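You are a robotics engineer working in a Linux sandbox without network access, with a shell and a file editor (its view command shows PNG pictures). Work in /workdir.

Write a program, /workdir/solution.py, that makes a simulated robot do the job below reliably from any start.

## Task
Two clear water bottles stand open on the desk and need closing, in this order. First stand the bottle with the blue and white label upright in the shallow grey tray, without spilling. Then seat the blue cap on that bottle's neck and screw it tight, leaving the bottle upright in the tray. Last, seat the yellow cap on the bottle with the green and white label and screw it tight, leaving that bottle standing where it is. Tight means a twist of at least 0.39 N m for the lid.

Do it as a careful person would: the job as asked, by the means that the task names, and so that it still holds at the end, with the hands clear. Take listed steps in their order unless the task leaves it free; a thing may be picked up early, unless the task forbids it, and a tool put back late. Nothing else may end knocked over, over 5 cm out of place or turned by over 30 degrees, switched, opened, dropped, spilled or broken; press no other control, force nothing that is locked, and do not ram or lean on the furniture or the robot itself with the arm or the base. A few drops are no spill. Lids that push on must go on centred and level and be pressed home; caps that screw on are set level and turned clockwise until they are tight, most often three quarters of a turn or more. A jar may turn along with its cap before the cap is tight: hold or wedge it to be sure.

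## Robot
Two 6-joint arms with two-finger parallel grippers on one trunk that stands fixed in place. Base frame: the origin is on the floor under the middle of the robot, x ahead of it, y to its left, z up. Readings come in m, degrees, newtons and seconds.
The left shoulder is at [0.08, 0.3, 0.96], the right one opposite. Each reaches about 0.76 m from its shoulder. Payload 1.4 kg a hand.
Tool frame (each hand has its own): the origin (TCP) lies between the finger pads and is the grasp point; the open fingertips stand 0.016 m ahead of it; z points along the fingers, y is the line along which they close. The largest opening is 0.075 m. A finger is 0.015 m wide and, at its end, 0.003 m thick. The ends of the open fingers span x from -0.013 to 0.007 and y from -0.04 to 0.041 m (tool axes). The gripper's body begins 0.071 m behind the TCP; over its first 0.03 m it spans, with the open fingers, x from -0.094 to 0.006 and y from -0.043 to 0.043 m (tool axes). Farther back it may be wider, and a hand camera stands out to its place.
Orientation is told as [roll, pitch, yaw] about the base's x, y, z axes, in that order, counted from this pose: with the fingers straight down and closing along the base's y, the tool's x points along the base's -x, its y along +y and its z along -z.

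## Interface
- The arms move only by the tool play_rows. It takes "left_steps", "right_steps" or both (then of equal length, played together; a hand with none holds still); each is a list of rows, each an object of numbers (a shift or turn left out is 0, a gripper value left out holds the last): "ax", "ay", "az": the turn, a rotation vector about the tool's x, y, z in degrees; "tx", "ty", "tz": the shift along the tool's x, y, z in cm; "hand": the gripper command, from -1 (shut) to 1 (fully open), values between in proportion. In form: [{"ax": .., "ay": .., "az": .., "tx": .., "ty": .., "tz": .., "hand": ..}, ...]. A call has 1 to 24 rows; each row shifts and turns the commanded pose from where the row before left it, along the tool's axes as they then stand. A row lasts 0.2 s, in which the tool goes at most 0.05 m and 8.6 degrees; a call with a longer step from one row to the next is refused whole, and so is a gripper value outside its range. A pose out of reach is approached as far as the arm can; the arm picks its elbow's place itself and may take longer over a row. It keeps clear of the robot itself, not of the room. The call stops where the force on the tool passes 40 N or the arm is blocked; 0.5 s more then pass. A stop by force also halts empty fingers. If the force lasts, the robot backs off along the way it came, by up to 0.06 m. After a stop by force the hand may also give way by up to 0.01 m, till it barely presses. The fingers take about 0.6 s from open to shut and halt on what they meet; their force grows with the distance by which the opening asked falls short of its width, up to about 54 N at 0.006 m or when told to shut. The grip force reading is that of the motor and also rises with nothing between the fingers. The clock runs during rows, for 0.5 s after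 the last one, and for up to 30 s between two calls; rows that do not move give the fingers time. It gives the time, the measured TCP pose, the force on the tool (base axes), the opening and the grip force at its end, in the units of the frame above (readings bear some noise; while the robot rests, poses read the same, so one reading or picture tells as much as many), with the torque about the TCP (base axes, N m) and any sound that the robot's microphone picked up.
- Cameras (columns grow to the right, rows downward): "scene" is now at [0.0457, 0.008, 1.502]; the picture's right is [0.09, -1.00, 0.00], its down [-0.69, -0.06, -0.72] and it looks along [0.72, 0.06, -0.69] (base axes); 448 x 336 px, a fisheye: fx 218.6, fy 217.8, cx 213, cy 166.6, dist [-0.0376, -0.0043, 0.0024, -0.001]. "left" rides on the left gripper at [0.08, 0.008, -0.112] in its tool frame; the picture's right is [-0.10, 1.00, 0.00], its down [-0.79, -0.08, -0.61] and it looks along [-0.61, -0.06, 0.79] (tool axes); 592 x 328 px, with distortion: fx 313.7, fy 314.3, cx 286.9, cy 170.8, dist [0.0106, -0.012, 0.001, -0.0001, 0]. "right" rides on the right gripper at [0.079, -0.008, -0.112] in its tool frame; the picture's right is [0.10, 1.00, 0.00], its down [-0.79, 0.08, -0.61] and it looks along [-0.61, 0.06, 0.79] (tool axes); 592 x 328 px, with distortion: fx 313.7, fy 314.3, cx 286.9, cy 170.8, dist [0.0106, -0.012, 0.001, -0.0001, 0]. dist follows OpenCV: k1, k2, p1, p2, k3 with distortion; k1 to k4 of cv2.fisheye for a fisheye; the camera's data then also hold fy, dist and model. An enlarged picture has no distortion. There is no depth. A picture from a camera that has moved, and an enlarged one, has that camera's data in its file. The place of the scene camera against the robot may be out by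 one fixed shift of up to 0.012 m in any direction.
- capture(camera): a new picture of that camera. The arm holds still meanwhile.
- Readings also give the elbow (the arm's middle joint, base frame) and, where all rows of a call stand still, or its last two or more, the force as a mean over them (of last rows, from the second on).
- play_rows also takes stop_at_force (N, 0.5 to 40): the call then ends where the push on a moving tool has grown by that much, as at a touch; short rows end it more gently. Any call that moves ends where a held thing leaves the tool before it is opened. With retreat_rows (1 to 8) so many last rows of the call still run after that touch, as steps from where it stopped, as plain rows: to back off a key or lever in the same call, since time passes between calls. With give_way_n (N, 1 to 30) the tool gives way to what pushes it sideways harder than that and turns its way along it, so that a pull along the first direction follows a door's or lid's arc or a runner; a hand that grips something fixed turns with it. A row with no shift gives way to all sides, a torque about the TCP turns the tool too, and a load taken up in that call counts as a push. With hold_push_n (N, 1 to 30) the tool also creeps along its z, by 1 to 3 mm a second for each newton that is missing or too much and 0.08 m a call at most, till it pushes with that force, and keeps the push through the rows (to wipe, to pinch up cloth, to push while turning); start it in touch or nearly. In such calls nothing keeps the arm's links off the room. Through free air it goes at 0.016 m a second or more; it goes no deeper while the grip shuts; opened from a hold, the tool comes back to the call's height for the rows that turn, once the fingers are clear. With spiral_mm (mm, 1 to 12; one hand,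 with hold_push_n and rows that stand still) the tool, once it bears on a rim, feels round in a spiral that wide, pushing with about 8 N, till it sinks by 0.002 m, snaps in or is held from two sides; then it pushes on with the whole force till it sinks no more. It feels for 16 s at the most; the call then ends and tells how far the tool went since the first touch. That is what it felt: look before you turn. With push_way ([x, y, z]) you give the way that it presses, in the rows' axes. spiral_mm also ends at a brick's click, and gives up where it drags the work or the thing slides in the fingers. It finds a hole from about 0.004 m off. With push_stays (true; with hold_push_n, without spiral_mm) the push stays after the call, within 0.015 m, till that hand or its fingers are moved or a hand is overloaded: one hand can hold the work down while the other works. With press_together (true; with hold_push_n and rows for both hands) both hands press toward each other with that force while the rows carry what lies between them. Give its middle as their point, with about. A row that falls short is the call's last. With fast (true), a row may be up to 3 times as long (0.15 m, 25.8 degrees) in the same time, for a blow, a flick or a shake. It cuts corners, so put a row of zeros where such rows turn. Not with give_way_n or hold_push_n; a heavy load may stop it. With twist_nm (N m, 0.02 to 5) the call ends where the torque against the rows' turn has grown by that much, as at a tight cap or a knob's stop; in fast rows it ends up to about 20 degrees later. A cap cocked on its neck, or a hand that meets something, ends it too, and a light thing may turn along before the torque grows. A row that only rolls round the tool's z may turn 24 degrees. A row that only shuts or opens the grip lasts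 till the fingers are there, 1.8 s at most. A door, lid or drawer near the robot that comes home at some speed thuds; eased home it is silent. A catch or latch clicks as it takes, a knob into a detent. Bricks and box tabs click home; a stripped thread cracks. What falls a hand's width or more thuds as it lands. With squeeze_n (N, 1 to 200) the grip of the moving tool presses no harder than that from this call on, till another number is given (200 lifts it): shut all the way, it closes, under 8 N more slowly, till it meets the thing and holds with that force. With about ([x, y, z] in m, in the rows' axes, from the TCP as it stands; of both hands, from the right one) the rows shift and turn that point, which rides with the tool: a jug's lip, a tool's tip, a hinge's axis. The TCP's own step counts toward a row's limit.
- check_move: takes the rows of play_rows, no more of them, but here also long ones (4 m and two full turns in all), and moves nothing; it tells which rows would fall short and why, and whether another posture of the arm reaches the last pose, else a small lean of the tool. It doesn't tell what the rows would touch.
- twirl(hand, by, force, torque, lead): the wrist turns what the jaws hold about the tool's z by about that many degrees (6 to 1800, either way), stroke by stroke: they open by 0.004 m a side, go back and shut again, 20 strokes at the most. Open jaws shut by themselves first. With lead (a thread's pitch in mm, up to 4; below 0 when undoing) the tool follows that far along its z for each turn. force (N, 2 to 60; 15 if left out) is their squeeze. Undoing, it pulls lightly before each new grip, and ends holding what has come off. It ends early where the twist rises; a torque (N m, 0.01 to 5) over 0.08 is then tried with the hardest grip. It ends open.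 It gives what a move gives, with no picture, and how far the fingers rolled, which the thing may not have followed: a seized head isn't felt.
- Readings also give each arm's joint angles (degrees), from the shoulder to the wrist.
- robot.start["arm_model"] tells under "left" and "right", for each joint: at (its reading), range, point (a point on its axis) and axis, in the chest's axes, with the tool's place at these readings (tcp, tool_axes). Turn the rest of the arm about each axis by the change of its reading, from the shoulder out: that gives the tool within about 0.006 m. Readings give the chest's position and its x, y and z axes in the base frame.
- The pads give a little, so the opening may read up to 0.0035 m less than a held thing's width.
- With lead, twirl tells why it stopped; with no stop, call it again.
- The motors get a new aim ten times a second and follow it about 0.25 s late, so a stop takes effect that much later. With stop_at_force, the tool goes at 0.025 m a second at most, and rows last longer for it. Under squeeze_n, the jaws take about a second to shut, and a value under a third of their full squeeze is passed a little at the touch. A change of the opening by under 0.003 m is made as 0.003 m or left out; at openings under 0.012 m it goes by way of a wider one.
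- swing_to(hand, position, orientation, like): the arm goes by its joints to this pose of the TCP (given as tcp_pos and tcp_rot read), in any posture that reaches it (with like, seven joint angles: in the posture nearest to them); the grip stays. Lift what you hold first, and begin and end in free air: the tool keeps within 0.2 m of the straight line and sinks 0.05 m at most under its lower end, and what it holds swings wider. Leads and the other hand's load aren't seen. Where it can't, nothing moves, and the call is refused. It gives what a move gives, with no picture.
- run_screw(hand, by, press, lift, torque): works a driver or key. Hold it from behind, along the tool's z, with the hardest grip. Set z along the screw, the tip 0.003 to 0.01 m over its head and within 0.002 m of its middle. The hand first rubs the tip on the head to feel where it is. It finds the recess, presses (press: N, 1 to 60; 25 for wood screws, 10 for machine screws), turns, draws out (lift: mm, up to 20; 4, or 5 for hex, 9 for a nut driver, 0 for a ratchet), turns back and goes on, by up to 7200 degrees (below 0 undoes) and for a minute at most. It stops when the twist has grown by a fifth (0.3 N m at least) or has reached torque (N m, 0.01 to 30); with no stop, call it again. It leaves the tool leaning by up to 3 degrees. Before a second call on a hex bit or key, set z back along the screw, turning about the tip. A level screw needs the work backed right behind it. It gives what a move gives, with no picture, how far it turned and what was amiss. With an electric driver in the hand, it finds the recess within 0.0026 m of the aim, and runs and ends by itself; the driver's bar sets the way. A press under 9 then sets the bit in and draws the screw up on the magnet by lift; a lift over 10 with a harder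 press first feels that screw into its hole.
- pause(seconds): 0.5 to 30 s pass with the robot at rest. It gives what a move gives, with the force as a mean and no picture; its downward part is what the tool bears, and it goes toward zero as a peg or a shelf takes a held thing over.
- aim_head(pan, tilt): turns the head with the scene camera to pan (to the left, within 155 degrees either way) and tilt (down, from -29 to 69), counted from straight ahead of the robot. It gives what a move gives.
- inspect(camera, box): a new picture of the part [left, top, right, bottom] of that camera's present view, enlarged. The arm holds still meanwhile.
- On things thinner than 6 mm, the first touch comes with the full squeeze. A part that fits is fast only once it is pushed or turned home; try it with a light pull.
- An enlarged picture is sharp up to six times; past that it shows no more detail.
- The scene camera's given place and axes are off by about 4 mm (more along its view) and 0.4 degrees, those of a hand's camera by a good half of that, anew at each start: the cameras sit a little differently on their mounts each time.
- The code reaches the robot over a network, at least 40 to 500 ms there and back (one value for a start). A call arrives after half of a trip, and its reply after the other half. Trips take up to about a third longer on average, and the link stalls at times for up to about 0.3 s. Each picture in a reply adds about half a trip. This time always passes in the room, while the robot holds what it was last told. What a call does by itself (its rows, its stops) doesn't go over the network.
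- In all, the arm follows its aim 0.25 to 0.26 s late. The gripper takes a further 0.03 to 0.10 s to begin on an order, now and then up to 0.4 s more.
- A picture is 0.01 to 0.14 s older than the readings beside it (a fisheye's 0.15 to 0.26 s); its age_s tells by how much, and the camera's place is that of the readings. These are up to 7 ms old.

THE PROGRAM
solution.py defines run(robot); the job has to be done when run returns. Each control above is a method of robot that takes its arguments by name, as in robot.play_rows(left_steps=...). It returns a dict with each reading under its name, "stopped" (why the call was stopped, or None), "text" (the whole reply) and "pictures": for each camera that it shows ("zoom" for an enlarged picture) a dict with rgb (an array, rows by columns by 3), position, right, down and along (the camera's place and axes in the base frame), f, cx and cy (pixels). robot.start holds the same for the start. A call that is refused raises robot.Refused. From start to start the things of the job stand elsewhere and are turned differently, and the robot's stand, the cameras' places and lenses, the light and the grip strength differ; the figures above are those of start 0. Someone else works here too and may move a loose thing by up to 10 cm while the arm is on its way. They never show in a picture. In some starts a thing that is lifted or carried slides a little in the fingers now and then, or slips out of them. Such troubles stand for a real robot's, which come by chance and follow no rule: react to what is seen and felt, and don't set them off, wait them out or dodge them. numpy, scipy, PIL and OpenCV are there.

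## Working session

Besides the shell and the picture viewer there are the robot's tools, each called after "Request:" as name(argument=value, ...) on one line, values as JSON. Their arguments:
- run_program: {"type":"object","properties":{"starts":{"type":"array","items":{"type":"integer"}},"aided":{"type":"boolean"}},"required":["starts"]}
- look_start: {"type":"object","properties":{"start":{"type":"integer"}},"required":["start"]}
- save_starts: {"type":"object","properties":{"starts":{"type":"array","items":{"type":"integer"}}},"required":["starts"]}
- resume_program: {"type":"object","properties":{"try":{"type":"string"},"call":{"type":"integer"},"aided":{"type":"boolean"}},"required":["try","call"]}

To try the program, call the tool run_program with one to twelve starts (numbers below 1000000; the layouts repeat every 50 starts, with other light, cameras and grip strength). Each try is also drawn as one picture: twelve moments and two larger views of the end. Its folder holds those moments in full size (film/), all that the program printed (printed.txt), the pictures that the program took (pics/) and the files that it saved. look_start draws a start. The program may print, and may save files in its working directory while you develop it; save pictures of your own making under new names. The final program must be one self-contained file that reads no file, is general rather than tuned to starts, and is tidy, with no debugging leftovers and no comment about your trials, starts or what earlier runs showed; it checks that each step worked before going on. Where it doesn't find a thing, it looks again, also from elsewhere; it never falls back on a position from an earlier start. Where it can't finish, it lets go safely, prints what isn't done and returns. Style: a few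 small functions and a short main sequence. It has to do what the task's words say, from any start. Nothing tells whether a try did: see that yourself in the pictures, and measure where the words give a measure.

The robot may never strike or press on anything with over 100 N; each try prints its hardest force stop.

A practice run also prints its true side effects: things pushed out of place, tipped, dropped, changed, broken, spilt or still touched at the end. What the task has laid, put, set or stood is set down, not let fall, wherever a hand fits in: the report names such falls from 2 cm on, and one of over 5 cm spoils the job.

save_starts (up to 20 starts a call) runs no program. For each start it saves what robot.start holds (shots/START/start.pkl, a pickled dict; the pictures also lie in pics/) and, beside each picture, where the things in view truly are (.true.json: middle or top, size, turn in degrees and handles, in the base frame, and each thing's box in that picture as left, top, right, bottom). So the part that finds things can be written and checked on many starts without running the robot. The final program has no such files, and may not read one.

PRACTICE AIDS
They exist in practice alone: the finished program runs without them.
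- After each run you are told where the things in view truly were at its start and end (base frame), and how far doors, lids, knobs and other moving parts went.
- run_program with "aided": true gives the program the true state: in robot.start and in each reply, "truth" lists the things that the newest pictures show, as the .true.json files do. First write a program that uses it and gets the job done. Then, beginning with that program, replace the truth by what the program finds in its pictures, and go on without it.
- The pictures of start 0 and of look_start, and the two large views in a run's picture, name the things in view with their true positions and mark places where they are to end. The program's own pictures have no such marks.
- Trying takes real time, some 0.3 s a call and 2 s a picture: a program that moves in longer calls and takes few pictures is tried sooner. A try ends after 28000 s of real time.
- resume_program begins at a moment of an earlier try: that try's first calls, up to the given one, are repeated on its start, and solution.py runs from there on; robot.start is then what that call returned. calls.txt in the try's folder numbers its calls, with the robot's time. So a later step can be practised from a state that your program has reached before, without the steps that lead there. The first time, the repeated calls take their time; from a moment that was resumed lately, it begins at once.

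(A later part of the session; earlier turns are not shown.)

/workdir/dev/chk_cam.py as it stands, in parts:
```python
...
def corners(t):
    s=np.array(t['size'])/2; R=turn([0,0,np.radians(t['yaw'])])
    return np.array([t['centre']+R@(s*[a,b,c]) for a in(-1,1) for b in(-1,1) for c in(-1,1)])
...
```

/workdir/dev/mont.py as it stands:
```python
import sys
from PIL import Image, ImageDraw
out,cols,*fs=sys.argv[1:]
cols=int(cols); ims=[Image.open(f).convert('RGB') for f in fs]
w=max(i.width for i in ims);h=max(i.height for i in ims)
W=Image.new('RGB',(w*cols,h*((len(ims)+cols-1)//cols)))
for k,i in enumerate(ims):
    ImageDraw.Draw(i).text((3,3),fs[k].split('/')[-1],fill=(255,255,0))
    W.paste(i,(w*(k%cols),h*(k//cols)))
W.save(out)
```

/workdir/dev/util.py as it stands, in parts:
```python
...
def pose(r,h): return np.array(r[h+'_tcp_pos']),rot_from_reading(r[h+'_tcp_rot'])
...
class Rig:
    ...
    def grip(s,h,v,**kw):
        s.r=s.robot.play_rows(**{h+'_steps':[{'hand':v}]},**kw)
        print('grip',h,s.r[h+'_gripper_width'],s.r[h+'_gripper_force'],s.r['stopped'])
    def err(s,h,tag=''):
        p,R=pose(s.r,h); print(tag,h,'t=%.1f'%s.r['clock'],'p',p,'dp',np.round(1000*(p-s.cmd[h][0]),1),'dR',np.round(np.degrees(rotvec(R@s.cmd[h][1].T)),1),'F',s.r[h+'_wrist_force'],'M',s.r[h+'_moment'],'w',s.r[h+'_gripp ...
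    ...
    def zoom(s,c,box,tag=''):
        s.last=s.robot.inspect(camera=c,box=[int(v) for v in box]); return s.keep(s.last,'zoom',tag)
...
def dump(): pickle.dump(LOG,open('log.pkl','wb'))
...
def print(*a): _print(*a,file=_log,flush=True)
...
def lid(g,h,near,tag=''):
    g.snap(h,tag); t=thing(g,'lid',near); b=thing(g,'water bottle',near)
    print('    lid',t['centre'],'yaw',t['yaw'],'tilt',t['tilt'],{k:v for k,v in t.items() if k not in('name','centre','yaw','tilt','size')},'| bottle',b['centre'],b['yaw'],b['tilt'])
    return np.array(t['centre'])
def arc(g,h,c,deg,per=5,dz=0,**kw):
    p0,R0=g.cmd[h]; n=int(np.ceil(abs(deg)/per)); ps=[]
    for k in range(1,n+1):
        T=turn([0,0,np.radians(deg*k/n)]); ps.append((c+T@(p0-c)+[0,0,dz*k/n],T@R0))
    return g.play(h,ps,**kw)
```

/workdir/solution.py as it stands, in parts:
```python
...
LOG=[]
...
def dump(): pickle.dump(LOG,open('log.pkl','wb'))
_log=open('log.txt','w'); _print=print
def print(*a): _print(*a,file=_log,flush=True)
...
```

Request:
resume_program(try="runs/007_start18", call=46, aided=true)

```text
start 18: the program ran to its end; ended at 50 s after 14 calls; force stops 0; side effects: water bottle is still touched; water bottle/cap is still touched; picture: runs/008_start18/film.png
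truly, at the start (base frame, m): water bottle middle [0.593, 0.069, 0.866], turned 55.0 degrees; grey battery tray top [0.43, -0.16, 0.763], turned 0.0 degrees; water bottle middle [0.409, 0.14, 0.866], turned 0.0 degrees; grey battery tray middle [0.43, -0.16, 0.766], turned 0.0 degrees; lid middle [0.53, -0.24, 0.766], turned -90.0 degrees; lid middle [0.53, 0.23, 0.766], turned -90.0 degrees; soldering iron middle [0.711, -0.205, 0.799], turned -90.0 degrees; green practice board middle [0.645, -0.085, 0.774], turned -90.0 degrees; transistor bag middle [0.657, 0.5, 0.765]; steel board holder middle [0.645, -0.085, 0.767], turned -90.0 degrees; soldering iron rest middle [0.71, -0.19, 0.783], turned -90.0 degrees; test button middle [0.676, 0.088, 0.78], slid to -0.0 (shut 0.0, open 0.002); experiment board middle [0.75, 0.31, 0.78], turned -87.0 degrees; yellow battery tester middle [0.695, 0.105, 0.774], turned -94.0 degrees; top desk drawer middle [0.535, -0.569, 0.618], slid to 0.0 (shut 0.0, open 0.36); kitchen scale tare button middle [0.674, -0.575, 0.779], slid to -0.0 (shut 0.0, open 0.002)
truly, at the end (base frame, m): water bottle middle [0.593, 0.069, 0.866], turned 55.0 degrees; water bottle middle [0.411, 0.139, 0.867], turned -1.0 degrees; lid middle [0.412, 0.137, 0.973], turned -129.0 degrees; test button middle [0.676, 0.088, 0.78], slid to -0.0 (shut 0.0, open 0.002); yellow battery tester middle [0.695, 0.105, 0.774], turned -94.0 degrees; grey battery tray middle [0.43, -0.16, 0.766], turned 0.0 degrees; green practice board middle [0.645, -0.085, 0.774], turned -90.0 degrees; steel board holder middle [0.645, -0.085, 0.767], turned -90.0 degrees; experiment board middle [0.75, 0.31, 0.78], turned -87.0 degrees; white battery charger middle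 [0.77, -0.035, 0.777], turned -88.0 degrees
truly, parts that move: test button slides from 0 (shut) to 2 (open) mm: -0 at the start, -0 to -0 on the way, -0 at the end; top desk drawer slides from 0 (shut) to 360 (open) mm: 0 at the start, 0 to 0 on the way, 0 at the end; kitchen scale tare button slides from 0 (shut) to 2 (open) mm: -0 at the start, -0 to -0 on the way, -0 at the end; yellow bell button slides from 0 (shut) to 2 (open) mm: -0 at the start, -0 to -0 on the way, -0 at the end; servo dial turns from 0 (shut) to 180 (open) degrees: 0 at the start, 0 to 0 on the way, 0 at the end; yellow propeller turns from 0 (shut) to 360 (open) degrees: -0 at the start, -0 to -0 on the way, -0 at the end; servo arm turns from 0 (shut) to 180 (open) degrees: 0 at the start, 0 to 0 on the way, 0 at the end; motor switch slides from 0 (shut) to 12 (open) mm: 0 at the start, 0 to 0 on the way, 0 at the end
```

```bash
cd /workdir; D=$(ls -d runs/* | tail -1); grep -v "^right\|^chest\|^left_[ejg]" $D/log.txt | cut -c1-300;  python3 dev/mont.py m.png 2 $(ls $D/pics/*zoom.png | tail -2)
```

```text
 left t=37.9 p [0.3997 0.1401 0.9968] dp [-2.3  1.   0.6] dR [0. 0. 0.] F [1.6, -0.4, 1.8] M [0.01, 0.06, -0.01] w 0.0307
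    lid [0.408, 0.14, 0.985] yaw -81.0 tilt 1 {'foot_top_z': [0.978, 0.992]} | bottle [0.408, 0.141, 0.867] 0.0 1
stopped in row 10 (left hand): it sank and bears again, or is held from two sides; the commanded pose is now the measured one clock: 43.4
left_tcp_pos: [0.4014, 0.1405, 0.9847]
left_tcp_rot: [-0.4, -36.8, -10.2]
left_wrist_force: [0.0, 0.0, 0.3]
left_mean force: [0.67, -0.75, 7.93]
left_moment: [-0.05, 0.07, 0.02]
left joints allow a turn about the tool's z of: [70.0, -100.0]
the left tool went since the first touch: [-0.0004, 0.0005, -0.0067]
head pan, tilt: [0.0, 50.0]
stopped in row 10 (left hand): it sank and bears again, or is held from two sides; the commanded pose is now the measured one
 left t=43.4 p [0.4014 0.1405 0.9847] dp [ -0.6   1.4 -11.5] dR [-0.6 -2.4  0.2] F [0.0, 0.0, 0.3] M [-0.05, 0.07, 0.02] w 0.0306
    lid [0.41, 0.139, 0.973] yaw -81.0 tilt 0 {'foot_top_z': [0.966, 0.98]} | bottle [0.41, 0.14, 0.867] 0.0 0
    lid [0.41, 0.139, 0.973] yaw -81.0 tilt 0 {'foot_top_z': [0.966, 0.98]} | bottle [0.41, 0.14, 0.867] 0.0 0
turn left t=45.1 p [0.4029 0.1411 0.9855] dp [ 1.  -1.2  0.8] dR [0.1 0.1 0.7] F [2.1, -1.3, 2.7] M [-0.06, -0.01, 0.12] w 0.0307
    lid [0.411, 0.138, 0.973] yaw -92.0 tilt 1 {'foot_top_z': [0.966, 0.98]} | bottle [0.411, 0.139, 0.867] 0.0 1
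turn left t=46.5 p [0.4039 0.1425 0.9862] dp [ 0.9 -1.6  1.5] dR [-0.2 -0.3  0.4] F [0.7, -1.6, 3.2] M [0.04, -0.04, 0.09] w 0.0307
    lid [0.412, 0.138, 0.973] yaw -104.0 tilt 1 {'foot_top_z': [0.966, 0.98]} | bottle [0.411, 0.139, 0.867] -1.0 1
turn left t=47.9 p [0.4045 0.1443 0.9864] dp [ 0.1 -1.5  1.7] dR [-0.6 -0.4  0.5] F [-7.5, 1.5, -3.7] M [-0.16, -0.21, 0.11] w 0.0306
    lid [0.412, 0.138, 0.973] yaw -116.0 tilt 1 {'foot_top_z': [0.966, 0.98]} | bottle [0.411, 0.139, 0.867] -1.0 1
turn left t=49.2 p [0.4055 0.1454 0.9874] dp [-0.7 -1.8  2.7] dR [-0.9 -0.3  0.5] F [-4.5, 1.0, -2.1] M [-0.21, -0.19, 0.08] w 0.0306
    lid [0.412, 0.137, 0.973] yaw -129.0 tilt 1 {'foot_top_z': [0.966, 0.98]} | bottle [0.411, 0.139, 0.867] -1.0 1
```

```bash
cd /workdir; tail -3 runs/008_start18/calls.txt; cat > dev/e6.py <<'E'
def run(robot):
    g=Rig(robot)
    neck=np.array([0.409,0.14,0.973]); h='left'
    c=lid(g,h,neck); 
    for s in range(7):
        g.grip(h,0.4)
        g.cmd[h]=(g.cmd[h][0],g.cmd[h][1])
        arc(g,h,c,64 if s else 64,per=8); g.err(h,'back')
        g.grip(h,-1)
        for k in range(4):
            ok=arc(g,h,c,-16,per=4,twist_nm=0.6); g.err(h,'turn'); print('    holder',g.r['right_wrist_force'],g.r['right_moment'],g.r['right_tcp_rot'],[l for l in g.r['text'].split('\n') if not l.startswith(('left','right','chest','head','clock'))])
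            if k==3 or not ok: lid(g,h,neck)
            if not ok: break
        if not ok: break
    g.zoom(h,[190,60,390,200])
    dump()
E
cat dev/base.py dev/kin.py dev/util.py dev/e6.py > solution.py
```

```text
58 49.2 s play_rows
59 49.3 s capture
60 49.7 s inspect
```

Request:
resume_program(try="runs/008_start18", call=58, aided=true)

```text
start 18: the program ran to its end; ended at 99 s after 39 calls; force stops 0; side effects: water bottle is still touched; water bottle/cap is still touched; picture: runs/009_start18/film.png
truly, at the start (base frame, m): water bottle middle [0.593, 0.069, 0.866], turned 55.0 degrees; grey battery tray top [0.43, -0.16, 0.763], turned 0.0 degrees; water bottle middle [0.409, 0.14, 0.866], turned 0.0 degrees; grey battery tray middle [0.43, -0.16, 0.766], turned 0.0 degrees; lid middle [0.53, -0.24, 0.766], turned -90.0 degrees; lid middle [0.53, 0.23, 0.766], turned -90.0 degrees; soldering iron middle [0.711, -0.205, 0.799], turned -90.0 degrees; green practice board middle [0.645, -0.085, 0.774], turned -90.0 degrees; transistor bag middle [0.657, 0.5, 0.765]; steel board holder middle [0.645, -0.085, 0.767], turned -90.0 degrees; soldering iron rest middle [0.71, -0.19, 0.783], turned -90.0 degrees; test button middle [0.676, 0.088, 0.78], slid to -0.0 (shut 0.0, open 0.002); experiment board middle [0.75, 0.31, 0.78], turned -87.0 degrees; yellow battery tester middle [0.695, 0.105, 0.774], turned -94.0 degrees; top desk drawer middle [0.535, -0.569, 0.618], slid to 0.0 (shut 0.0, open 0.36); kitchen scale tare button middle [0.674, -0.575, 0.779], slid to -0.0 (shut 0.0, open 0.002)
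truly, at the end (base frame, m): water bottle middle [0.593, 0.069, 0.866], turned 55.0 degrees; water bottle middle [0.416, 0.136, 0.869], turned -7.0 degrees; lid middle [0.421, 0.149, 0.971], turned 1.0 degrees; test button middle [0.676, 0.088, 0.78], slid to -0.0 (shut 0.0, open 0.002); yellow battery tester middle [0.695, 0.105, 0.774], turned -94.0 degrees; grey battery tray middle [0.43, -0.16, 0.766], turned 0.0 degrees; yellow bell button middle [0.702, 0.273, 0.779], slid to -0.0 (shut 0.0, open 0.002); green practice board middle [0.645, -0.085, 0.774], turned -90.0 degrees; steel board holder middle [0.645, -0.085, 0.767], turned -90.0 degrees; servo dial middle [0.702, 0.32, 0.79], turned to 0.0 degrees (shut 0.0, open 180.0); second bay contact spring middle [0.727, -0.054, 0.791], slid to -0.0 (shut 0.0, open 0.002); motor switch middle [0.693, 0.369, 0.782], slid to 0.0 (shut 0.0, open 0.012); experiment board middle [0.75, 0.31, 0.78], turned -87.0 degrees; board power switch middle [0.691, 0.407, 0.782], slid to 0.0 (shut 0.0, open 0.012); yellow propeller middle [0.8, 0.22, 0.806], turned to -0.0 degrees (shut 0.0, open 360.0); white battery charger middle [0.77, -0.035, 0.777], turned -88.0 degrees
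truly, parts that move: test button slides from 0 (shut) to 2 (open) mm: -0 at the start, -0 to -0 on the way, -0 at the end; top desk drawer slides from 0 (shut) to 360 (open) mm: 0 at the start, 0 to 0 on the way, 0 at the end; kitchen scale tare button slides from 0 (shut) to 2 (open) mm: -0 at the start, -0 to -0 on the way, -0 at the end; yellow bell button slides from 0 (shut) to 2 (open) mm: -0 at the start, -0 to -0 on the way, -0 at the end; servo dial turns from 0 (shut) to 180 (open) degrees: 0 at the start, 0 to 0 on the way, 0 at the end; motor switch slides from 0 (shut) to 12 (open) mm: 0 at the start, 0 to 0 on the way, 0 at the end; board power switch slides from 0 (shut) to 12 (open) mm: 0 at the start, 0 to 0 on the way, 0 at the end; yellow propeller turns from 0 (shut) to 360 (open) degrees: -0 at the start, -0 to -0 on the way, -0 at the end
```

```bash
cd /workdir; D=$(ls -d runs/* | tail -1); grep -v "^grip" $D/log.txt | sed 's/left t=//; s/ w 0.03.*//' | cut -c1-200 | awk '/holder/{printf " | %s", $0; next}{printf "\n%s",$0}' | sed 's/p \[[^]]*\] //; s/   holder//' ;  python3 dev/mont.py m.png 2 $(ls $D/pics/*zoom.png | tail -1)
```

```text
    lid [0.412, 0.137, 0.973] yaw -129.0 tilt 1 {'foot_top_z': [0.966, 0.98]} | bottle [0.411, 0.139, 0.867] -1.0 1
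back 52.9 dp [ 0.2  2.5 -5.8] dR [ 0.3  0.  -0.8] F [-2.6, 3.9, -1.8] M [-0.05, -0.03, -0.07] w 0.0526
turn 55.8 dp [ 2.6  1.7 -4.6] dR [0.4 0.  0.4] F [2.7, -3.2, 1.2] M [-0.1, -0.21, 0.11] |   [1.7, 0.1, -0.2] [0.1, 0.22, 0.03] [9.9, -80.6, 43.7] []
turn 57.2 dp [ 2.4 -0.1 -3.4] dR [0.3 0.2 0.3] F [0.3, 0.7, -1.6] M [-0.27, -0.23, 0.12] |   [0.9, -1.0, 0.4] [0.14, 0.25, -0.04] [11.5, -80.5, 41.9] []
turn 58.6 dp [ 1.6  0.1 -2.6] dR [-0.1 -0.1  0.3] F [-4.4, 0.7, -1.7] M [-0.21, -0.22, 0.08] |   [0.9, 0.0, 0.5] [0.16, 0.21, -0.09] [11.7, -80.5, 41.7] []
turn 60.1 dp [ 0.8 -0.3 -1.9] dR [ 0.1 -0.   0.3] F [-5.4, 0.9, -1.2] M [-0.27, -0.17, 0.07] |   [0.8, -0.6, -0.1] [0.18, 0.2, -0.06] [11.7, -80.5, 41.7] []
    lid [0.414, 0.137, 0.972] yaw 168.0 tilt 1 {'foot_top_z': [0.965, 0.979]} | bottle [0.412, 0.138, 0.867] -1.0 1
back 63.5 dp [ 1.2  2.1 -4.8] dR [ 0.6 -0.  -0.9] F [-3.0, 3.4, -2.1] M [-0.1, 0.0, -0.07] w 0.0525
turn 65.9 dp [ 3.3  1.1 -3.8] dR [0.6 0.1 0.4] F [1.2, -2.3, 1.4] M [-0.09, -0.04, 0.12] |   [1.1, -0.6, 0.0] [0.12, 0.23, 0.0] [9.3, -80.6, 44.3] []
turn 67.3 dp [ 2.9  0.1 -2.7] dR [ 0.4  0.1 -0.2] F [0.7, -1.9, 2.2] M [-0.09, -0.1, 0.11] |   [0.7, -0.5, 0.1] [0.19, 0.2, 0.0] [10.0, -80.5, 43.5] []
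turn 68.7 dp [ 1.6 -0.6 -1.8] dR [-0.1 -0.3  0.4] F [-4.0, 0.7, -0.2] M [-0.2, -0.16, 0.08] |   [0.2, -0.4, 0.5] [0.18, 0.12, -0.06] [10.3, -80.5, 43.2] []
turn 70.2 dp [ 0.9 -0.3 -1.1] dR [-0.3 -0.2 -0.4] F [-6.4, 0.8, -0.3] M [-0.15, -0.17, 0.07] |   [1.0, 0.0, 0.3] [0.16, 0.2, -0.01] [10.3, -80.5, 43.2] []
    lid [0.413, 0.137, 0.971] yaw 104.0 tilt 1 {'foot_top_z': [0.964, 0.978]} | bottle [0.411, 0.139, 0.867] -1.0 1
back 73.8 dp [ 1.6  2.5 -4.7] dR [ 0.6  0.2 -0.7] F [-2.3, 2.9, -1.5] M [-0.09, -0.05, -0.11] w 0.0526
turn 76.7 dp [ 4.1  0.4 -3.6] dR [0.6 0.  0.3] F [1.7, -1.1, 1.3] M [-0.11, -0.06, 0.1] |   [0.8, -0.7, -0.6] [0.09, 0.09, -0.07] [10.1, -80.6, 43.5] []
turn 78.1 dp [ 4.  -0.6 -2.4] dR [0.3 0.1 0.3] F [1.4, -0.9, 2.0] M [-0.02, -0.16, 0.11] |   [-0.7, 0.0, 0.1] [0.14, 0.21, 0.01] [10.9, -80.5, 42.5] []
turn 79.5 dp [ 2.9 -1.5 -1.7] dR [-0.2 -0.2 -0.1] F [-5.6, 1.5, -0.6] M [-0.28, -0.2, 0.07] |   [0.6, 0.0, 0.2] [0.12, 0.23, 0.0] [11.5, -80.5, 41.9] []
turn 81.0 dp [ 1.7 -2.7 -0.8] dR [-0.3  0.2 -0.4] F [-8.0, 2.2, 0.0] M [-0.18, -0.33, 0.11] |   [1.2, 0.0, 0.6] [0.1, 0.39, 0.09] [11.8, -80.5, 41.5] []
    lid [0.414, 0.137, 0.971] yaw 40.0 tilt 2 {'foot_top_z': [0.964, 0.978]} | bottle [0.412, 0.138, 0.867] -1.0 1
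back 84.4 dp [ 1.9  1.7 -5.2] dR [ 0.4  0.2 -0.6] F [-5.1, 3.8, -3.5] M [0.02, -0.11, -0.01] w 0.0522
turn 87.5 dp [ 3.9  0.2 -3.6] dR [0.4 0.1 1.4] F [3.5, -3.7, 3.8] M [0.09, 0.06, 0.42] |   [-0.8, 0.4, -0.2] [0.13, 0.11, -0.25] [10.0, -80.6, 43.3] []
turn 88.9 dp [ 6.2 -1.  -2.5] dR [-0.8  0.4  3.4] F [3.3, -3.8, 3.7] M [-0.08, 0.07, 0.68] |   [0.5, 0.1, -0.2] [0.26, 0.04, -0.5] [12.1, -80.5, 40.2] []
turn 90.3 dp [ 8.5 -1.1 -1.2] dR [-2.2  0.9  5.9] F [-5.5, -0.3, -0.1] M [-0.47, -0.02, 1.14] |   [0.3, 0.6, -0.2] [0.35, -0.1, -0.88] [13.6, -80.6, 37.7] []
turn 91.7 dp [7.1 1.3 0.5] dR [-1.5  1.4  5.8] F [-0.9, -1.0, 0.2] M [-0.42, 0.13, 1.12] |   [-0.6, 0.7, 0.2] [0.43, -0.21, -0.86] [12.4, -80.7, 38.5] []
    lid [0.422, 0.14, 0.971] yaw 0.0 tilt 3 {'foot_top_z': [0.963, 0.979]} | bottle [0.417, 0.134, 0.868] -8.0 4
back 95.1 dp [ 3.8  0.3 -4.4] dR [ 0.2  0.2 -0.9] F [-2.5, 2.6, -2.3] M [-0.06, -0.02, -0.1] w 0.0523
STOP stopped in row 4 (left hand): the held thing left the tool; the commanded pose is now the measured one
turn 98.6 dp [0. 0. 0.] dR [0. 0. 0.] F [-0.8, -0.4, 0.6] M [0.06, 0.02, 0.02] w 0.0 |   [1.1, -1.1, -0.2] [-0.07, 0.05, -0.05] [5.3, -81.0, 47.1] ['stopped in row 4 (left hand): the held thing left the tool; the commanded pose is now the measured one']
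    lid [0.421, 0.149, 0.971] yaw 1.0 tilt 8 {'foot_top_z': [0.962, 0.98]} | bottle [0.416, 0.136, 0.869] -7.0 8
```

```bash
mkdir -p /workdir/src; cd /workdir; cat > src/a_geom.py <<'E'
"""Stands the blue bottle in the tray, then screws the caps onto the blue and the green bottle.

One hand steadies a bottle while the other, leaning outwards for reach, turns the cap about the
neck in short strokes. The scene camera finds the things; the hand cameras guide the last stretch.
"""
import cv2
import numpy as np
from scipy.optimize import minimize
from scipy.spatial.transform import Rotation

UP = np.array([0.0, 0.0, 1.0])
FINGERS_DOWN = np.diag([-1.0, 1.0, -1.0])

# Sizes of the things (m); heights on a bottle count from its foot.
DESK = 0.76
BOTTLE_R, BOTTLE_H = 0.032, 0.213
CAP_R, CAP_H = 0.016, 0.0132
TRAY_L, TRAY_W, TRAY_H, TRAY_FLOOR = 0.15, 0.08, 0.012, 0.003


class Trouble(Exception):
    """A step did not work out."""


# ---------------------------------------------------------------- geometry

def turn(vector):
    return Rotation.from_rotvec(vector).as_matrix()


def turn_of(matrix):
    return Rotation.from_matrix(matrix).as_rotvec()


def unit(v):
    return v / np.linalg.norm(v, axis=-1, keepdims=True)


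def tool_axes(heading, lean):
    """Axes of a hand whose fingers lean from straight down towards a heading (degrees)."""
    return Rotation.from_euler('ZY', [heading, -lean], degrees=True).as_matrix() @ FINGERS_DOWN


def level(heading):
    return np.array([np.cos(np.radians(heading)), np.sin(np.radians(heading)), 0.0])


def between(a, b, step=0.02, angle=5.0):
    """Poses along the straight way from pose a to pose b, without a."""
    spin = turn_of(b[1] @ a[1].T)
    n = int(max(np.linalg.norm(b[0] - a[0]) / step, np.degrees(np.linalg.norm(spin)) / angle)) + 1
    return [(a[0] + (b[0] - a[0]) * k / n, turn(spin * k / n) @ a[1]) for k in range(1, n + 1)]


def swung(pose, centre, degrees):
    """The pose turned about the upright line through centre."""
    spin = turn(np.radians(degrees) * UP)
    return centre + spin @ (pose[0] - centre), spin @ pose[1]


def shifted(pose, shift):
    return pose[0] + shift, pose[1]

E
cat > src/b_arm.py <<'E'

# ---------------------------------------------------------------- arm model

BASE = {'left': np.array([0.06, 0.3, 0.96]), 'right': np.array([0.06, -0.3, 0.96])}
OTHER = {'left': 'right', 'right': 'left'}
SHOULDER, UPPER, FORE, FORE_BEND, WRIST, HAND, CRANK = 0.02, 0.264, 0.2523, 13.76, 0.0737, 0.167, 0.043
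LOWEST = np.array([-100.0, -80.0, FORE_BEND, -88.0, -88.0, -118.0])
HIGHEST = np.array([100.0, 118.0, 165.0, 88.0, 88.0, 118.0])
# Balls (x, y, z, radius in the tool frame) that cover the open hand and its camera.
HAND_BALLS = np.array(
    [(-0.043, 0, z, 0.036) for z in (-0.167, -0.135, -0.105)]
    + [(x, y, -0.08, 0.022) for x in (-0.078, -0.045, -0.01) for y in (-0.052, 0, 0.052)]
    + [(x, s * y, z, r) for s in (-1, 1) for x, y, z, r in (
        (-0.05, 0.05, -0.048, 0.02), (-0.018, 0.05, -0.045, 0.018), (-0.015, 0.044, -0.018, 0.013),
        (-0.002, 0.04, 0.006, 0.008))]
    + [(-0.088, 0, -0.115, 0.024), (0.012, 0, -0.12, 0.012), (0.045, 0, -0.12, 0.012), (0.087, 0, -0.12, 0.022)])


def joints_for(side, poses):
    """Joint angles (heading, shoulder, elbow, wrist pitch, wrist yaw, roll) per pose; nan out of reach."""
    p, axes = np.array([a for a, _ in poses]), np.array([a for _, a in poses])
    wrist = p - HAND * axes[:, :, 2] - CRANK * axes[:, :, 0] - BASE[side]
    heading = np.arctan2(wrist[:, 1], wrist[:, 0])
    local = turn(-heading[:, None] * UP) @ axes
    pitch = np.arctan2(local[:, 0, 2], local[:, 2, 2]) % (2 * np.pi)
    yaw = np.arcsin(np.clip(local[:, 1, 2], -1, 1))
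    rest = Rotation.from_euler('YX', np.c_[pitch, -yaw]).inv().as_matrix() @ local
    out = np.hypot(wrist[:, 0], wrist[:, 1]) - SHOULDER - WRIST * np.sin(pitch)
    high = wrist[:, 2] - WRIST * np.cos(pitch)
    cosine = (out ** 2 + high ** 2 - UPPER ** 2 - FORE ** 2) / (2 * UPPER * FORE)
    bend = np.arccos(np.where(np.abs(cosine) <= 1, cosine, np.nan))
    shoulder = np.arctan2(out, high) - np.arctan2(FORE * np.sin(bend), UPPER + FORE * np.cos(bend))
    elbow = bend + np.radians(FORE_BEND)
    roll = np.arctan2(rest[:, 1, 0], rest[:, 0, 0])
    return np.degrees(np.c_[heading, shoulder, elbow, pitch - shoulder - elbow, yaw, roll])


def skeleton(side, joints):
    """Per row of joint angles: the points from shoulder to hand root, the wrist motor, and the tool's pose."""
    heading, shoulder, elbow, pitch, yaw, roll = np.radians(np.atleast_2d(joints)).T
    out = np.c_[np.cos(heading), np.sin(heading), 0 * heading]

    def link(angle):
        return np.sin(angle)[:, None] * out + np.cos(angle)[:, None] * UP

    total = shoulder + elbow + pitch
    links = [BASE[side] + SHOULDER * out, UPPER * link(shoulder),
             FORE * link(shoulder + elbow - np.radians(FORE_BEND)), WRIST * link(total)]
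    points = np.cumsum(links, axis=0)
    axes = Rotation.from_euler('ZYX', np.c_[heading, total, -yaw]).as_matrix() @ turn(roll[:, None] * UP)
    motor = points[3] + 0.06 * link(total - np.pi / 2)
    return points, motor, points[3] + HAND * axes[:, :, 2] + CRANK * axes[:, :, 0], axes


def poses_of(side, joints):
    return list(zip(*skeleton(side, joints)[2:]))


def arm_balls(side, joints):
    """Balls (x, y, z, radius) that cover the arm, per row of joint angles."""
    points, motor, p, axes = skeleton(side, joints)
    links = [points[i] + t * (points[i + 1] - points[i]) for i in (0, 1) for t in (0.2, 0.4, 0.6, 0.8, 1)]
    hand = p[:, None] + HAND_BALLS[:, :3] @ axes.transpose(0, 2, 1)
    centres = np.concatenate([np.stack(links + [motor], axis=1), hand], axis=1)
    radii = np.r_[np.full(len(links) + 1, 0.045), HAND_BALLS[:, 3]]
    return np.dstack([centres, np.broadcast_to(radii, centres.shape[:2])])


def bottle_balls(foot):
    shape = [(z, 0.034) for z in np.arange(0.02, 0.15, 0.025)] + [(0.175, 0.024), (0.2, 0.02)]
    return np.array([[*(foot + z * UP), r] for z, r in shape])


def gap(balls, obstacles):
    """Least distance between each row's balls and the obstacle balls."""
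    d = np.linalg.norm(balls[:, :, None, :3] - obstacles[:, :3], axis=-1)
    return (d - balls[:, :, None, 3] - obstacles[:, 3]).min(axis=(1, 2))


def slack(joints):
    """Degrees left to the nearest joint limit, per row."""
    return np.nan_to_num(np.minimum(joints - LOWEST, HIGHEST - joints).min(axis=1), nan=-99)


def room(side, joints, obstacles):
    """Clearance of the arm per row of joint angles; -1 where it is out of reach or too near the desk."""
    balls = arm_balls(side, np.nan_to_num(joints))
    bulky = balls[:, balls[0, :, 3] > 0.015]
    above_desk = (bulky[:, :, 2] - bulky[:, :, 3]).min(axis=1) > DESK + 0.015
    return np.where((slack(joints) > 2) & above_desk, gap(balls, obstacles), -1)

E
cat > dev/camx.py <<'E'
class Cam:
    def __init__(self, pic):
        self.rgb = pic.get('rgb')
        self.pos = np.array(pic['position'], float)
        u, _, vt = np.linalg.svd(np.array([pic['right'], pic['down'], pic['along']], float).T)
        self.R = u @ vt
        self.K = np.array([[pic['f'], 0, pic['cx']], [0, pic.get('fy', pic['f']), pic['cy']], [0, 0, 1.0]])
        self.dist = np.array(pic['dist'], float) if pic.get('dist') is not None else np.zeros(5)
        self.fisheye = pic.get('model') == 'fisheye'
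    def project(self, pts):
        p = (np.asarray(pts, float).reshape(-1, 3) - self.pos) @ self.R
        z = np.zeros(3)
        f = cv2.fisheye.projectPoints if self.fisheye else cv2.projectPoints
        return f(p.reshape(-1, 1, 3), z, z, self.K, self.dist)[0].reshape(-1, 2)
def readpose(r,h): return np.array(r[h+'_tcp_pos']),Rotation.from_euler('xyz',r[h+'_tcp_rot'],degrees=True).as_matrix()@FINGERS_DOWN
E
cat > dev/t3.py <<'E'
import pickle
for f in('src/a_geom.py','src/b_arm.py','dev/camx.py'): exec(open(f).read())
ims=[]
for run,h in (('005_start0','right'),('007_start18','right')):
  for e in pickle.load(open(f'runs/{run}/log.pkl','rb')):
    if e['pic']['rgb'].shape[:2]!=(448,448): continue
    cam=Cam(e['pic']); im=cam.rgb[:,:,::-1].copy()
    P=readpose(e['read'],h); q=joints_for(h,[P]); assert np.allclose(poses_of(h,q)[0][1],P[1])
    for b in arm_balls(h,q)[0]:
        u=cam.project(b[:3])[0]; r=b[3]*cam.K[0,0]/((b[:3]-cam.pos)@cam.R[:,2])
        cv2.circle(im,(int(u[0]),int(u[1])),int(r),(0,255,0),1)
    ims.append(im)
cv2.imwrite('m.png',np.hstack([ims[0],ims[2],ims[3]]))
E
python3 dev/t3.py
```

```text
(no output)
```

View /workdir/m.png

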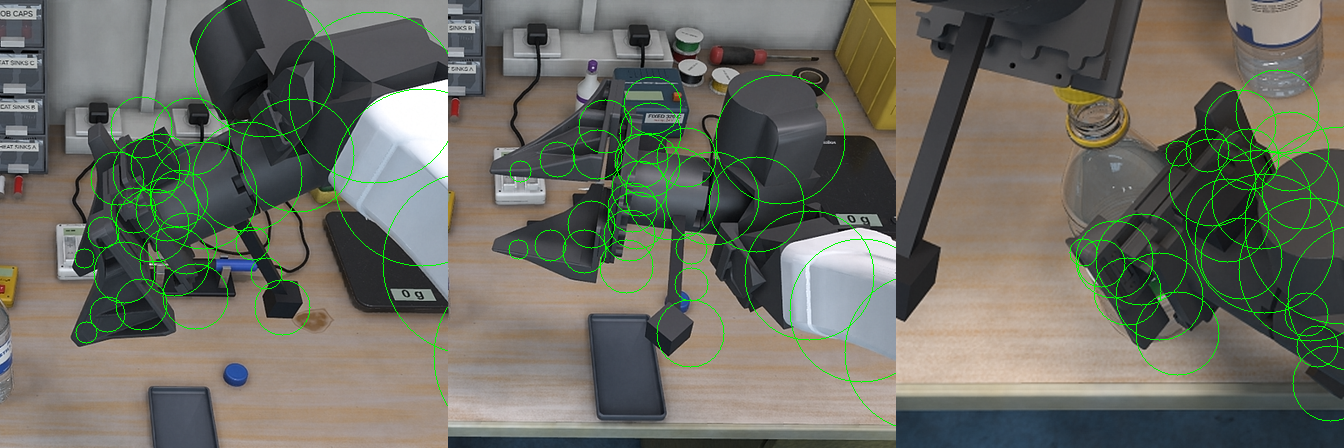

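```bash
cd /workdir; python3 - <<'E'
s=open('src/b_arm.py').read()
s=s.replace("[(x, y, -0.08, 0.022) for x in (-0.078, -0.045, -0.01) for y in (-0.052, 0, 0.052)]","[(x, y, -0.074, 0.021) for x in (-0.076, -0.044, -0.012) for y in (-0.067, -0.022, 0.022, 0.067)]")
s=s.replace("(-0.05, 0.05, -0.048, 0.02), (-0.018, 0.05, -0.045, 0.018)","(-0.05, 0.054, -0.044, 0.02), (-0.018, 0.054, -0.042, 0.018)")
open('src/b_arm.py','w').write(s)
E
cat > src/c_move.py <<'E'

# ---------------------------------------------------------------- moving

PARK = np.array([12.0, -25.0, 110.0, 55.0, 0.0, 0.0])  # for the left arm; the right one mirrors it
SAFE_GAP = 0.025


class Arm:
    """One arm: its commanded pose, its readings and its ways of moving."""

    def __init__(self, rig, side):
        self.rig, self.side = rig, side
        self.command = self.pose

    def read(self, name):
        return self.rig.reply[f'{self.side}_{name}']

    @property
    def pose(self):
        axes = Rotation.from_euler('xyz', self.read('tcp_rot'), degrees=True).as_matrix() @ FINGERS_DOWN
        return np.array(self.read('tcp_pos')), axes

    @property
    def joints(self):
        return joints_for(self.side, [self.pose])[0]

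    def balls(self):
        return arm_balls(self.side, self.joints)[0]

    def send(self, rows, **options):
        self.rig.reply = self.rig.robot.play_rows(**{f'{self.side}_steps': rows}, **options)
        return self.rig.reply['stopped']

    def follow(self, poses, **options):
        """Moves through the poses; gives the reason if the move was stopped."""
        for first in range(0, len(poses), 24):
            part = poses[first:first + 24]
            rows = []
            for (p0, axes0), (p1, axes1) in zip([self.command] + part, part):
                step = np.r_[100 * (p1 - p0) @ axes0, np.degrees(turn_of(axes0.T @ axes1))]
                rows.append(dict(zip(('tx', 'ty', 'tz', 'ax', 'ay', 'az'), step.tolist())))
            stopped = self.send(rows, **options)
            if stopped and 'measured' in stopped:
                self.command = self.pose
            elif stopped:
                dense = [p for a, b in zip([self.command] + part, part) for p in between(a, b, 0.0005, 0.3)]
                self.command = min(dense, key=lambda p: np.linalg.norm(p[0] - self.pose[0]))
            if stopped:
                return stopped
            self.command = part[-1]
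        return None

    def go(self, pose, step=0.02, angle=5.0, **options):
        return self.follow(between(self.command, pose, step, angle), **options)

    def shift(self, shift, step=0.02, **options):
        return self.go(shifted(self.command, shift), step, **options)

    def grip(self, opening, **options):
        """Sets the fingers to an opening (m) and gives the width they reach."""
        self.send([{'hand': float(np.clip(opening / 0.0375 - 1, -1, 1))}], **options)
        return self.read('gripper_width')

    def arrive(self, pose, away, tolerance=0.001):
        """Brings the readings onto the pose, coming each time from `away`, so that friction lags alike."""
        aim = pose
        for _ in range(3):
            start = shifted(aim, away)
            loose = poses_of(self.side, joints_for(self.side, [start]) + [0.9, 0, 0, 0, -1.2, 1.2])[0]
            stopped = self.follow(between(self.command, loose) + [loose, start] + between(start, aim, 0.008))
            if stopped:
                return stopped
            miss, twist = pose[0] - self.pose[0], pose[1] @ self.pose[1].T
            if np.linalg.norm(miss) < tolerance and np.linalg.norm(turn_of(twist)) < 0.012:
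                break
            aim = aim[0] + miss, twist @ aim[1]
        return None

    def travel(self, goal, obstacles):
        """Goes to the goal joint angles by the shortest way that keeps clear of the obstacles."""
        way = route(self.side, joints_for(self.side, [self.command])[0], goal, obstacles)
        poses = poses_of(self.side, way)
        stopped = self.follow([p for a, b in zip([self.command] + poses, poses) for p in between(a, b, 0.04, 8)])
        if stopped:
            raise Trouble(f'the {self.side} arm was stopped on its way: {stopped}')

    def park(self, obstacles):
        self.travel(PARK * ([1, 1, 1, 1, 1, 1] if self.side == 'left' else [-1, 1, 1, 1, 1, 1]), obstacles)


def joint_line(corners):
    rows = [np.linspace(a, b, int(np.max(np.abs(b - a) * [1.5, 1.5, 1.2, 1, 1, 1]) / 4.5) + 2)[1:]
            for a, b in zip(corners, corners[1:])]
    return np.vstack(rows)


def route(side, start, goal, obstacles):
    """Joint angles from start to goal: directly, or by lifting the arm at either end."""
    ends = room(side, np.array([start, goal]), obstacles)
    lifts = [np.array([0, -a, b, 0, 0, 0]) for a, b in ((0, 0), (15, 0), (30, 0), (20, 20), (40, 20), (0, -20))]
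    best = None
    for first in lifts:
        for last in lifts:
            way = joint_line([start, start + first, goal + last, goal])
            wanted = np.minimum(SAFE_GAP, np.minimum(ends[0] + np.abs(way - start).max(axis=1) * 0.001,
                                                     ends[1] + np.abs(way - goal).max(axis=1) * 0.001))
            lack = max(0.0, (wanted - room(side, way, obstacles)).max())
            cost = len(way) + 5000 * lack
            if best is None or cost < best[0]:
                best = cost, lack, way
    if best[1] > 0.015:
        raise Trouble(f'the {side} arm has no clear way')
    return best[2]


def bearing(side, point):
    return np.degrees(np.arctan2(*(point - BASE[side])[1::-1]))


def merit(side, poses, obstacles):
    """How good a run of poses is: its clearance up to a comfortable one, less for nearness to joint limits."""
    joints = joints_for(side, poses)
    return min(room(side, joints, obstacles).min(), 0.04) - 0.001 * max(0.0, 12 - slack(joints).min())

E
cat > dev/survey.py <<'E'
import pickle
_log=open('log.txt','w'); LOG=[]
np.set_printoptions(precision=4,suppress=True,linewidth=200)
def log(*a): print(*a,file=_log,flush=True)
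class Rig:
    def __init__(s,robot):
        s.robot=robot; s.reply=robot.start; s.arms={h:Arm(s,h) for h in BASE}
    def keep(s,r,key,tag):
        s.last=r
        LOG.append(dict(tag=tag,pic=r['pictures'][key],truth=r.get('truth'),read={k:v for k,v in s.reply.items() if k not in('pictures','truth','text')}))
        return Cam(r['pictures'][key])
    def snap(s,c,tag=''):
        cam=s.keep(s.robot.capture(camera=c),c,tag)
        if c=='scene': s.scene=cam
        return cam
    def zoom(s,c,box,tag=''): return s.keep(s.robot.inspect(camera=c,box=[int(v) for v in box]),'zoom',tag)
    def look(s,p,w=37,tag=''):
        u,v=s.scene.project(p)[0]; return s.zoom('scene',[u-w,v-w,u+w,v+w],tag)
    def things(s,name): return sorted([t for t in s.last['truth'] if t['name']==name and 'centre' in t],key=lambda t:t['centre'][1])
    def near(s,name,p): return min(s.things(name),key=lambda t:np.linalg.norm(np.array(t['centre'][:2])-p[:2]))
def foot(t): return np.r_[t['centre'][:2],DESK]
GRASP=np.array([-0.001,0,0.011])
def run(robot):
    g=Rig(robot); L,R=g.arms['left'],g.arms['right']
    for a in (L,R):
        a.follow(poses_of(a.side,joint_line([a.joints,a.joints+[0,-35,0,0,0,0]]))); a.park(np.array([[0,0,5,.1]]))
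    robot.aim_head(pan=0,tilt=52); robot.pause(seconds=1.5); g.snap('scene','scene')
    blue,green=[foot(t) for t in g.things('water bottle')]; bcap,ycap=[foot(t) for t in g.things('lid')]; tray=foot(g.things('grey battery tray')[0])
    g.look([.48,.2,.82],70,'tileL'); g.look([.48,-.17,.80],70,'tileR')
    for n,p in (('blue',blue+.11*UP),('green',green+.11*UP),('bcap',bcap),('ycap',ycap),('tray',tray)): g.look(p,37,'z'+n)
    obs=lambda a,*b: np.vstack([bottle_balls(x) for x in b]+[g.arms[OTHER[a.side]].balls()])
    for nm,b,o in (('blue',blue,green),('green',green,blue)):
        c=[(merit('right',[(b+.1*UP-d*level(h),tool_axes(h,l)) for d in (0,.03,.06,.09)],obs(R,o))-1e-4*abs(h-bearing('right',b))-1e-4*abs(l-80),h,l) for h in bearing('right',b)+np.arange(-60,61,5) for l in (75,80,85,90)]
        m,h,l=max(c); log(nm,'hold',m,h,l)
        P=(b+.1*UP-.09*level(h),tool_axes(h,l))
        R.travel(joints_for('right',[P])[0],obs(R,b,o)); R.arrive(P,-.015*level(h)); log('arrive',1000*(R.pose[0]-P[0]))
        g.snap('right','pre'+nm); g.zoom('right',[140,0,440,300],'zpre'+nm)
    R.park(obs(R,blue,green))
    c=[(merit('left',[(ycap+(.007+d)*UP-tool_axes(h,35)@GRASP,tool_axes(h,35)) for d in (0,.03,.06)],obs(L,blue,green))-1e-4*abs(h-bearing('left',ycap)),h) for h in bearing('left',ycap)+np.arange(-90,91,5)]
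    m,h=max(c); log('pick',m,h); A=tool_axes(h,35); P=(ycap+.007*UP-A@GRASP,A)
    L.travel(joints_for('left',[shifted(P,.06*UP)])[0],obs(L,blue,green)); L.arrive(shifted(P,.025*UP),.015*UP); log('arrive',1000*(L.pose[0]-P[0]))
    g.snap('left','precap'); g.zoom('left',[190,20,390,180],'zprecap')
    log(L.shift(-.05*UP,0.005,stop_at_force=10)); log('touch',1000*(L.pose[0]-P[0]),L.read('wrist_force'))
    g.snap('left','touch')
    log(L.grip(0)); L.shift(.06*UP); g.zoom('left',[190,60,390,220],'zheld')
    t=g.near('lid',L.pose[0]); log('held',1000*(t['centre']-L.pose[0])@L.pose[1],t['tilt'])
    neck=green+(BOTTLE_H+.018)*UP; b=bearing('left',neck)
    for k,dh in enumerate((30,0,-30)):
        A=tool_axes(b+dh,35); P=(neck-A@GRASP,A)
        if k==0: L.travel(joints_for('left',[shifted(P,.02*UP)])[0],obs(L,blue,green))
        else: L.follow([swung(L.command,neck,-5*i) for i in range(1,7)])
        L.arrive(P,.012*UP); g.snap('left','hover'); g.zoom('left',[190,20,390,180],'zhover')
        t=g.near('lid',L.pose[0]); log('hover',dh,'miss',1000*(L.pose[0]-P[0]),'true-neck',1000*(t['centre']-neck),'in tool',1000*(t['centre']-L.pose[0])@L.pose[1],'tilt',t['tilt'],'yaw',t['yaw'])
    pickle.dump(LOG,open('log.pkl','wb'))
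E
cat src/a_geom.py src/b_arm.py src/c_move.py dev/camx.py dev/survey.py > solution.py; python3 - <<'E'
exec(open('/workdir/solution.py').read().replace("open('log.txt','w')","None"))
print(poses_of('left',PARK), arm_balls('left',PARK)[0][:,2].min())
E
```

```text
[(array([0.3232, 0.3559, 1.0684]), array([[-0.7493, -0.2079,  0.6287],
       [-0.1593,  0.9781,  0.1336],
       [-0.6428,  0.    , -0.766 ]]))] 1.007853051155535
```

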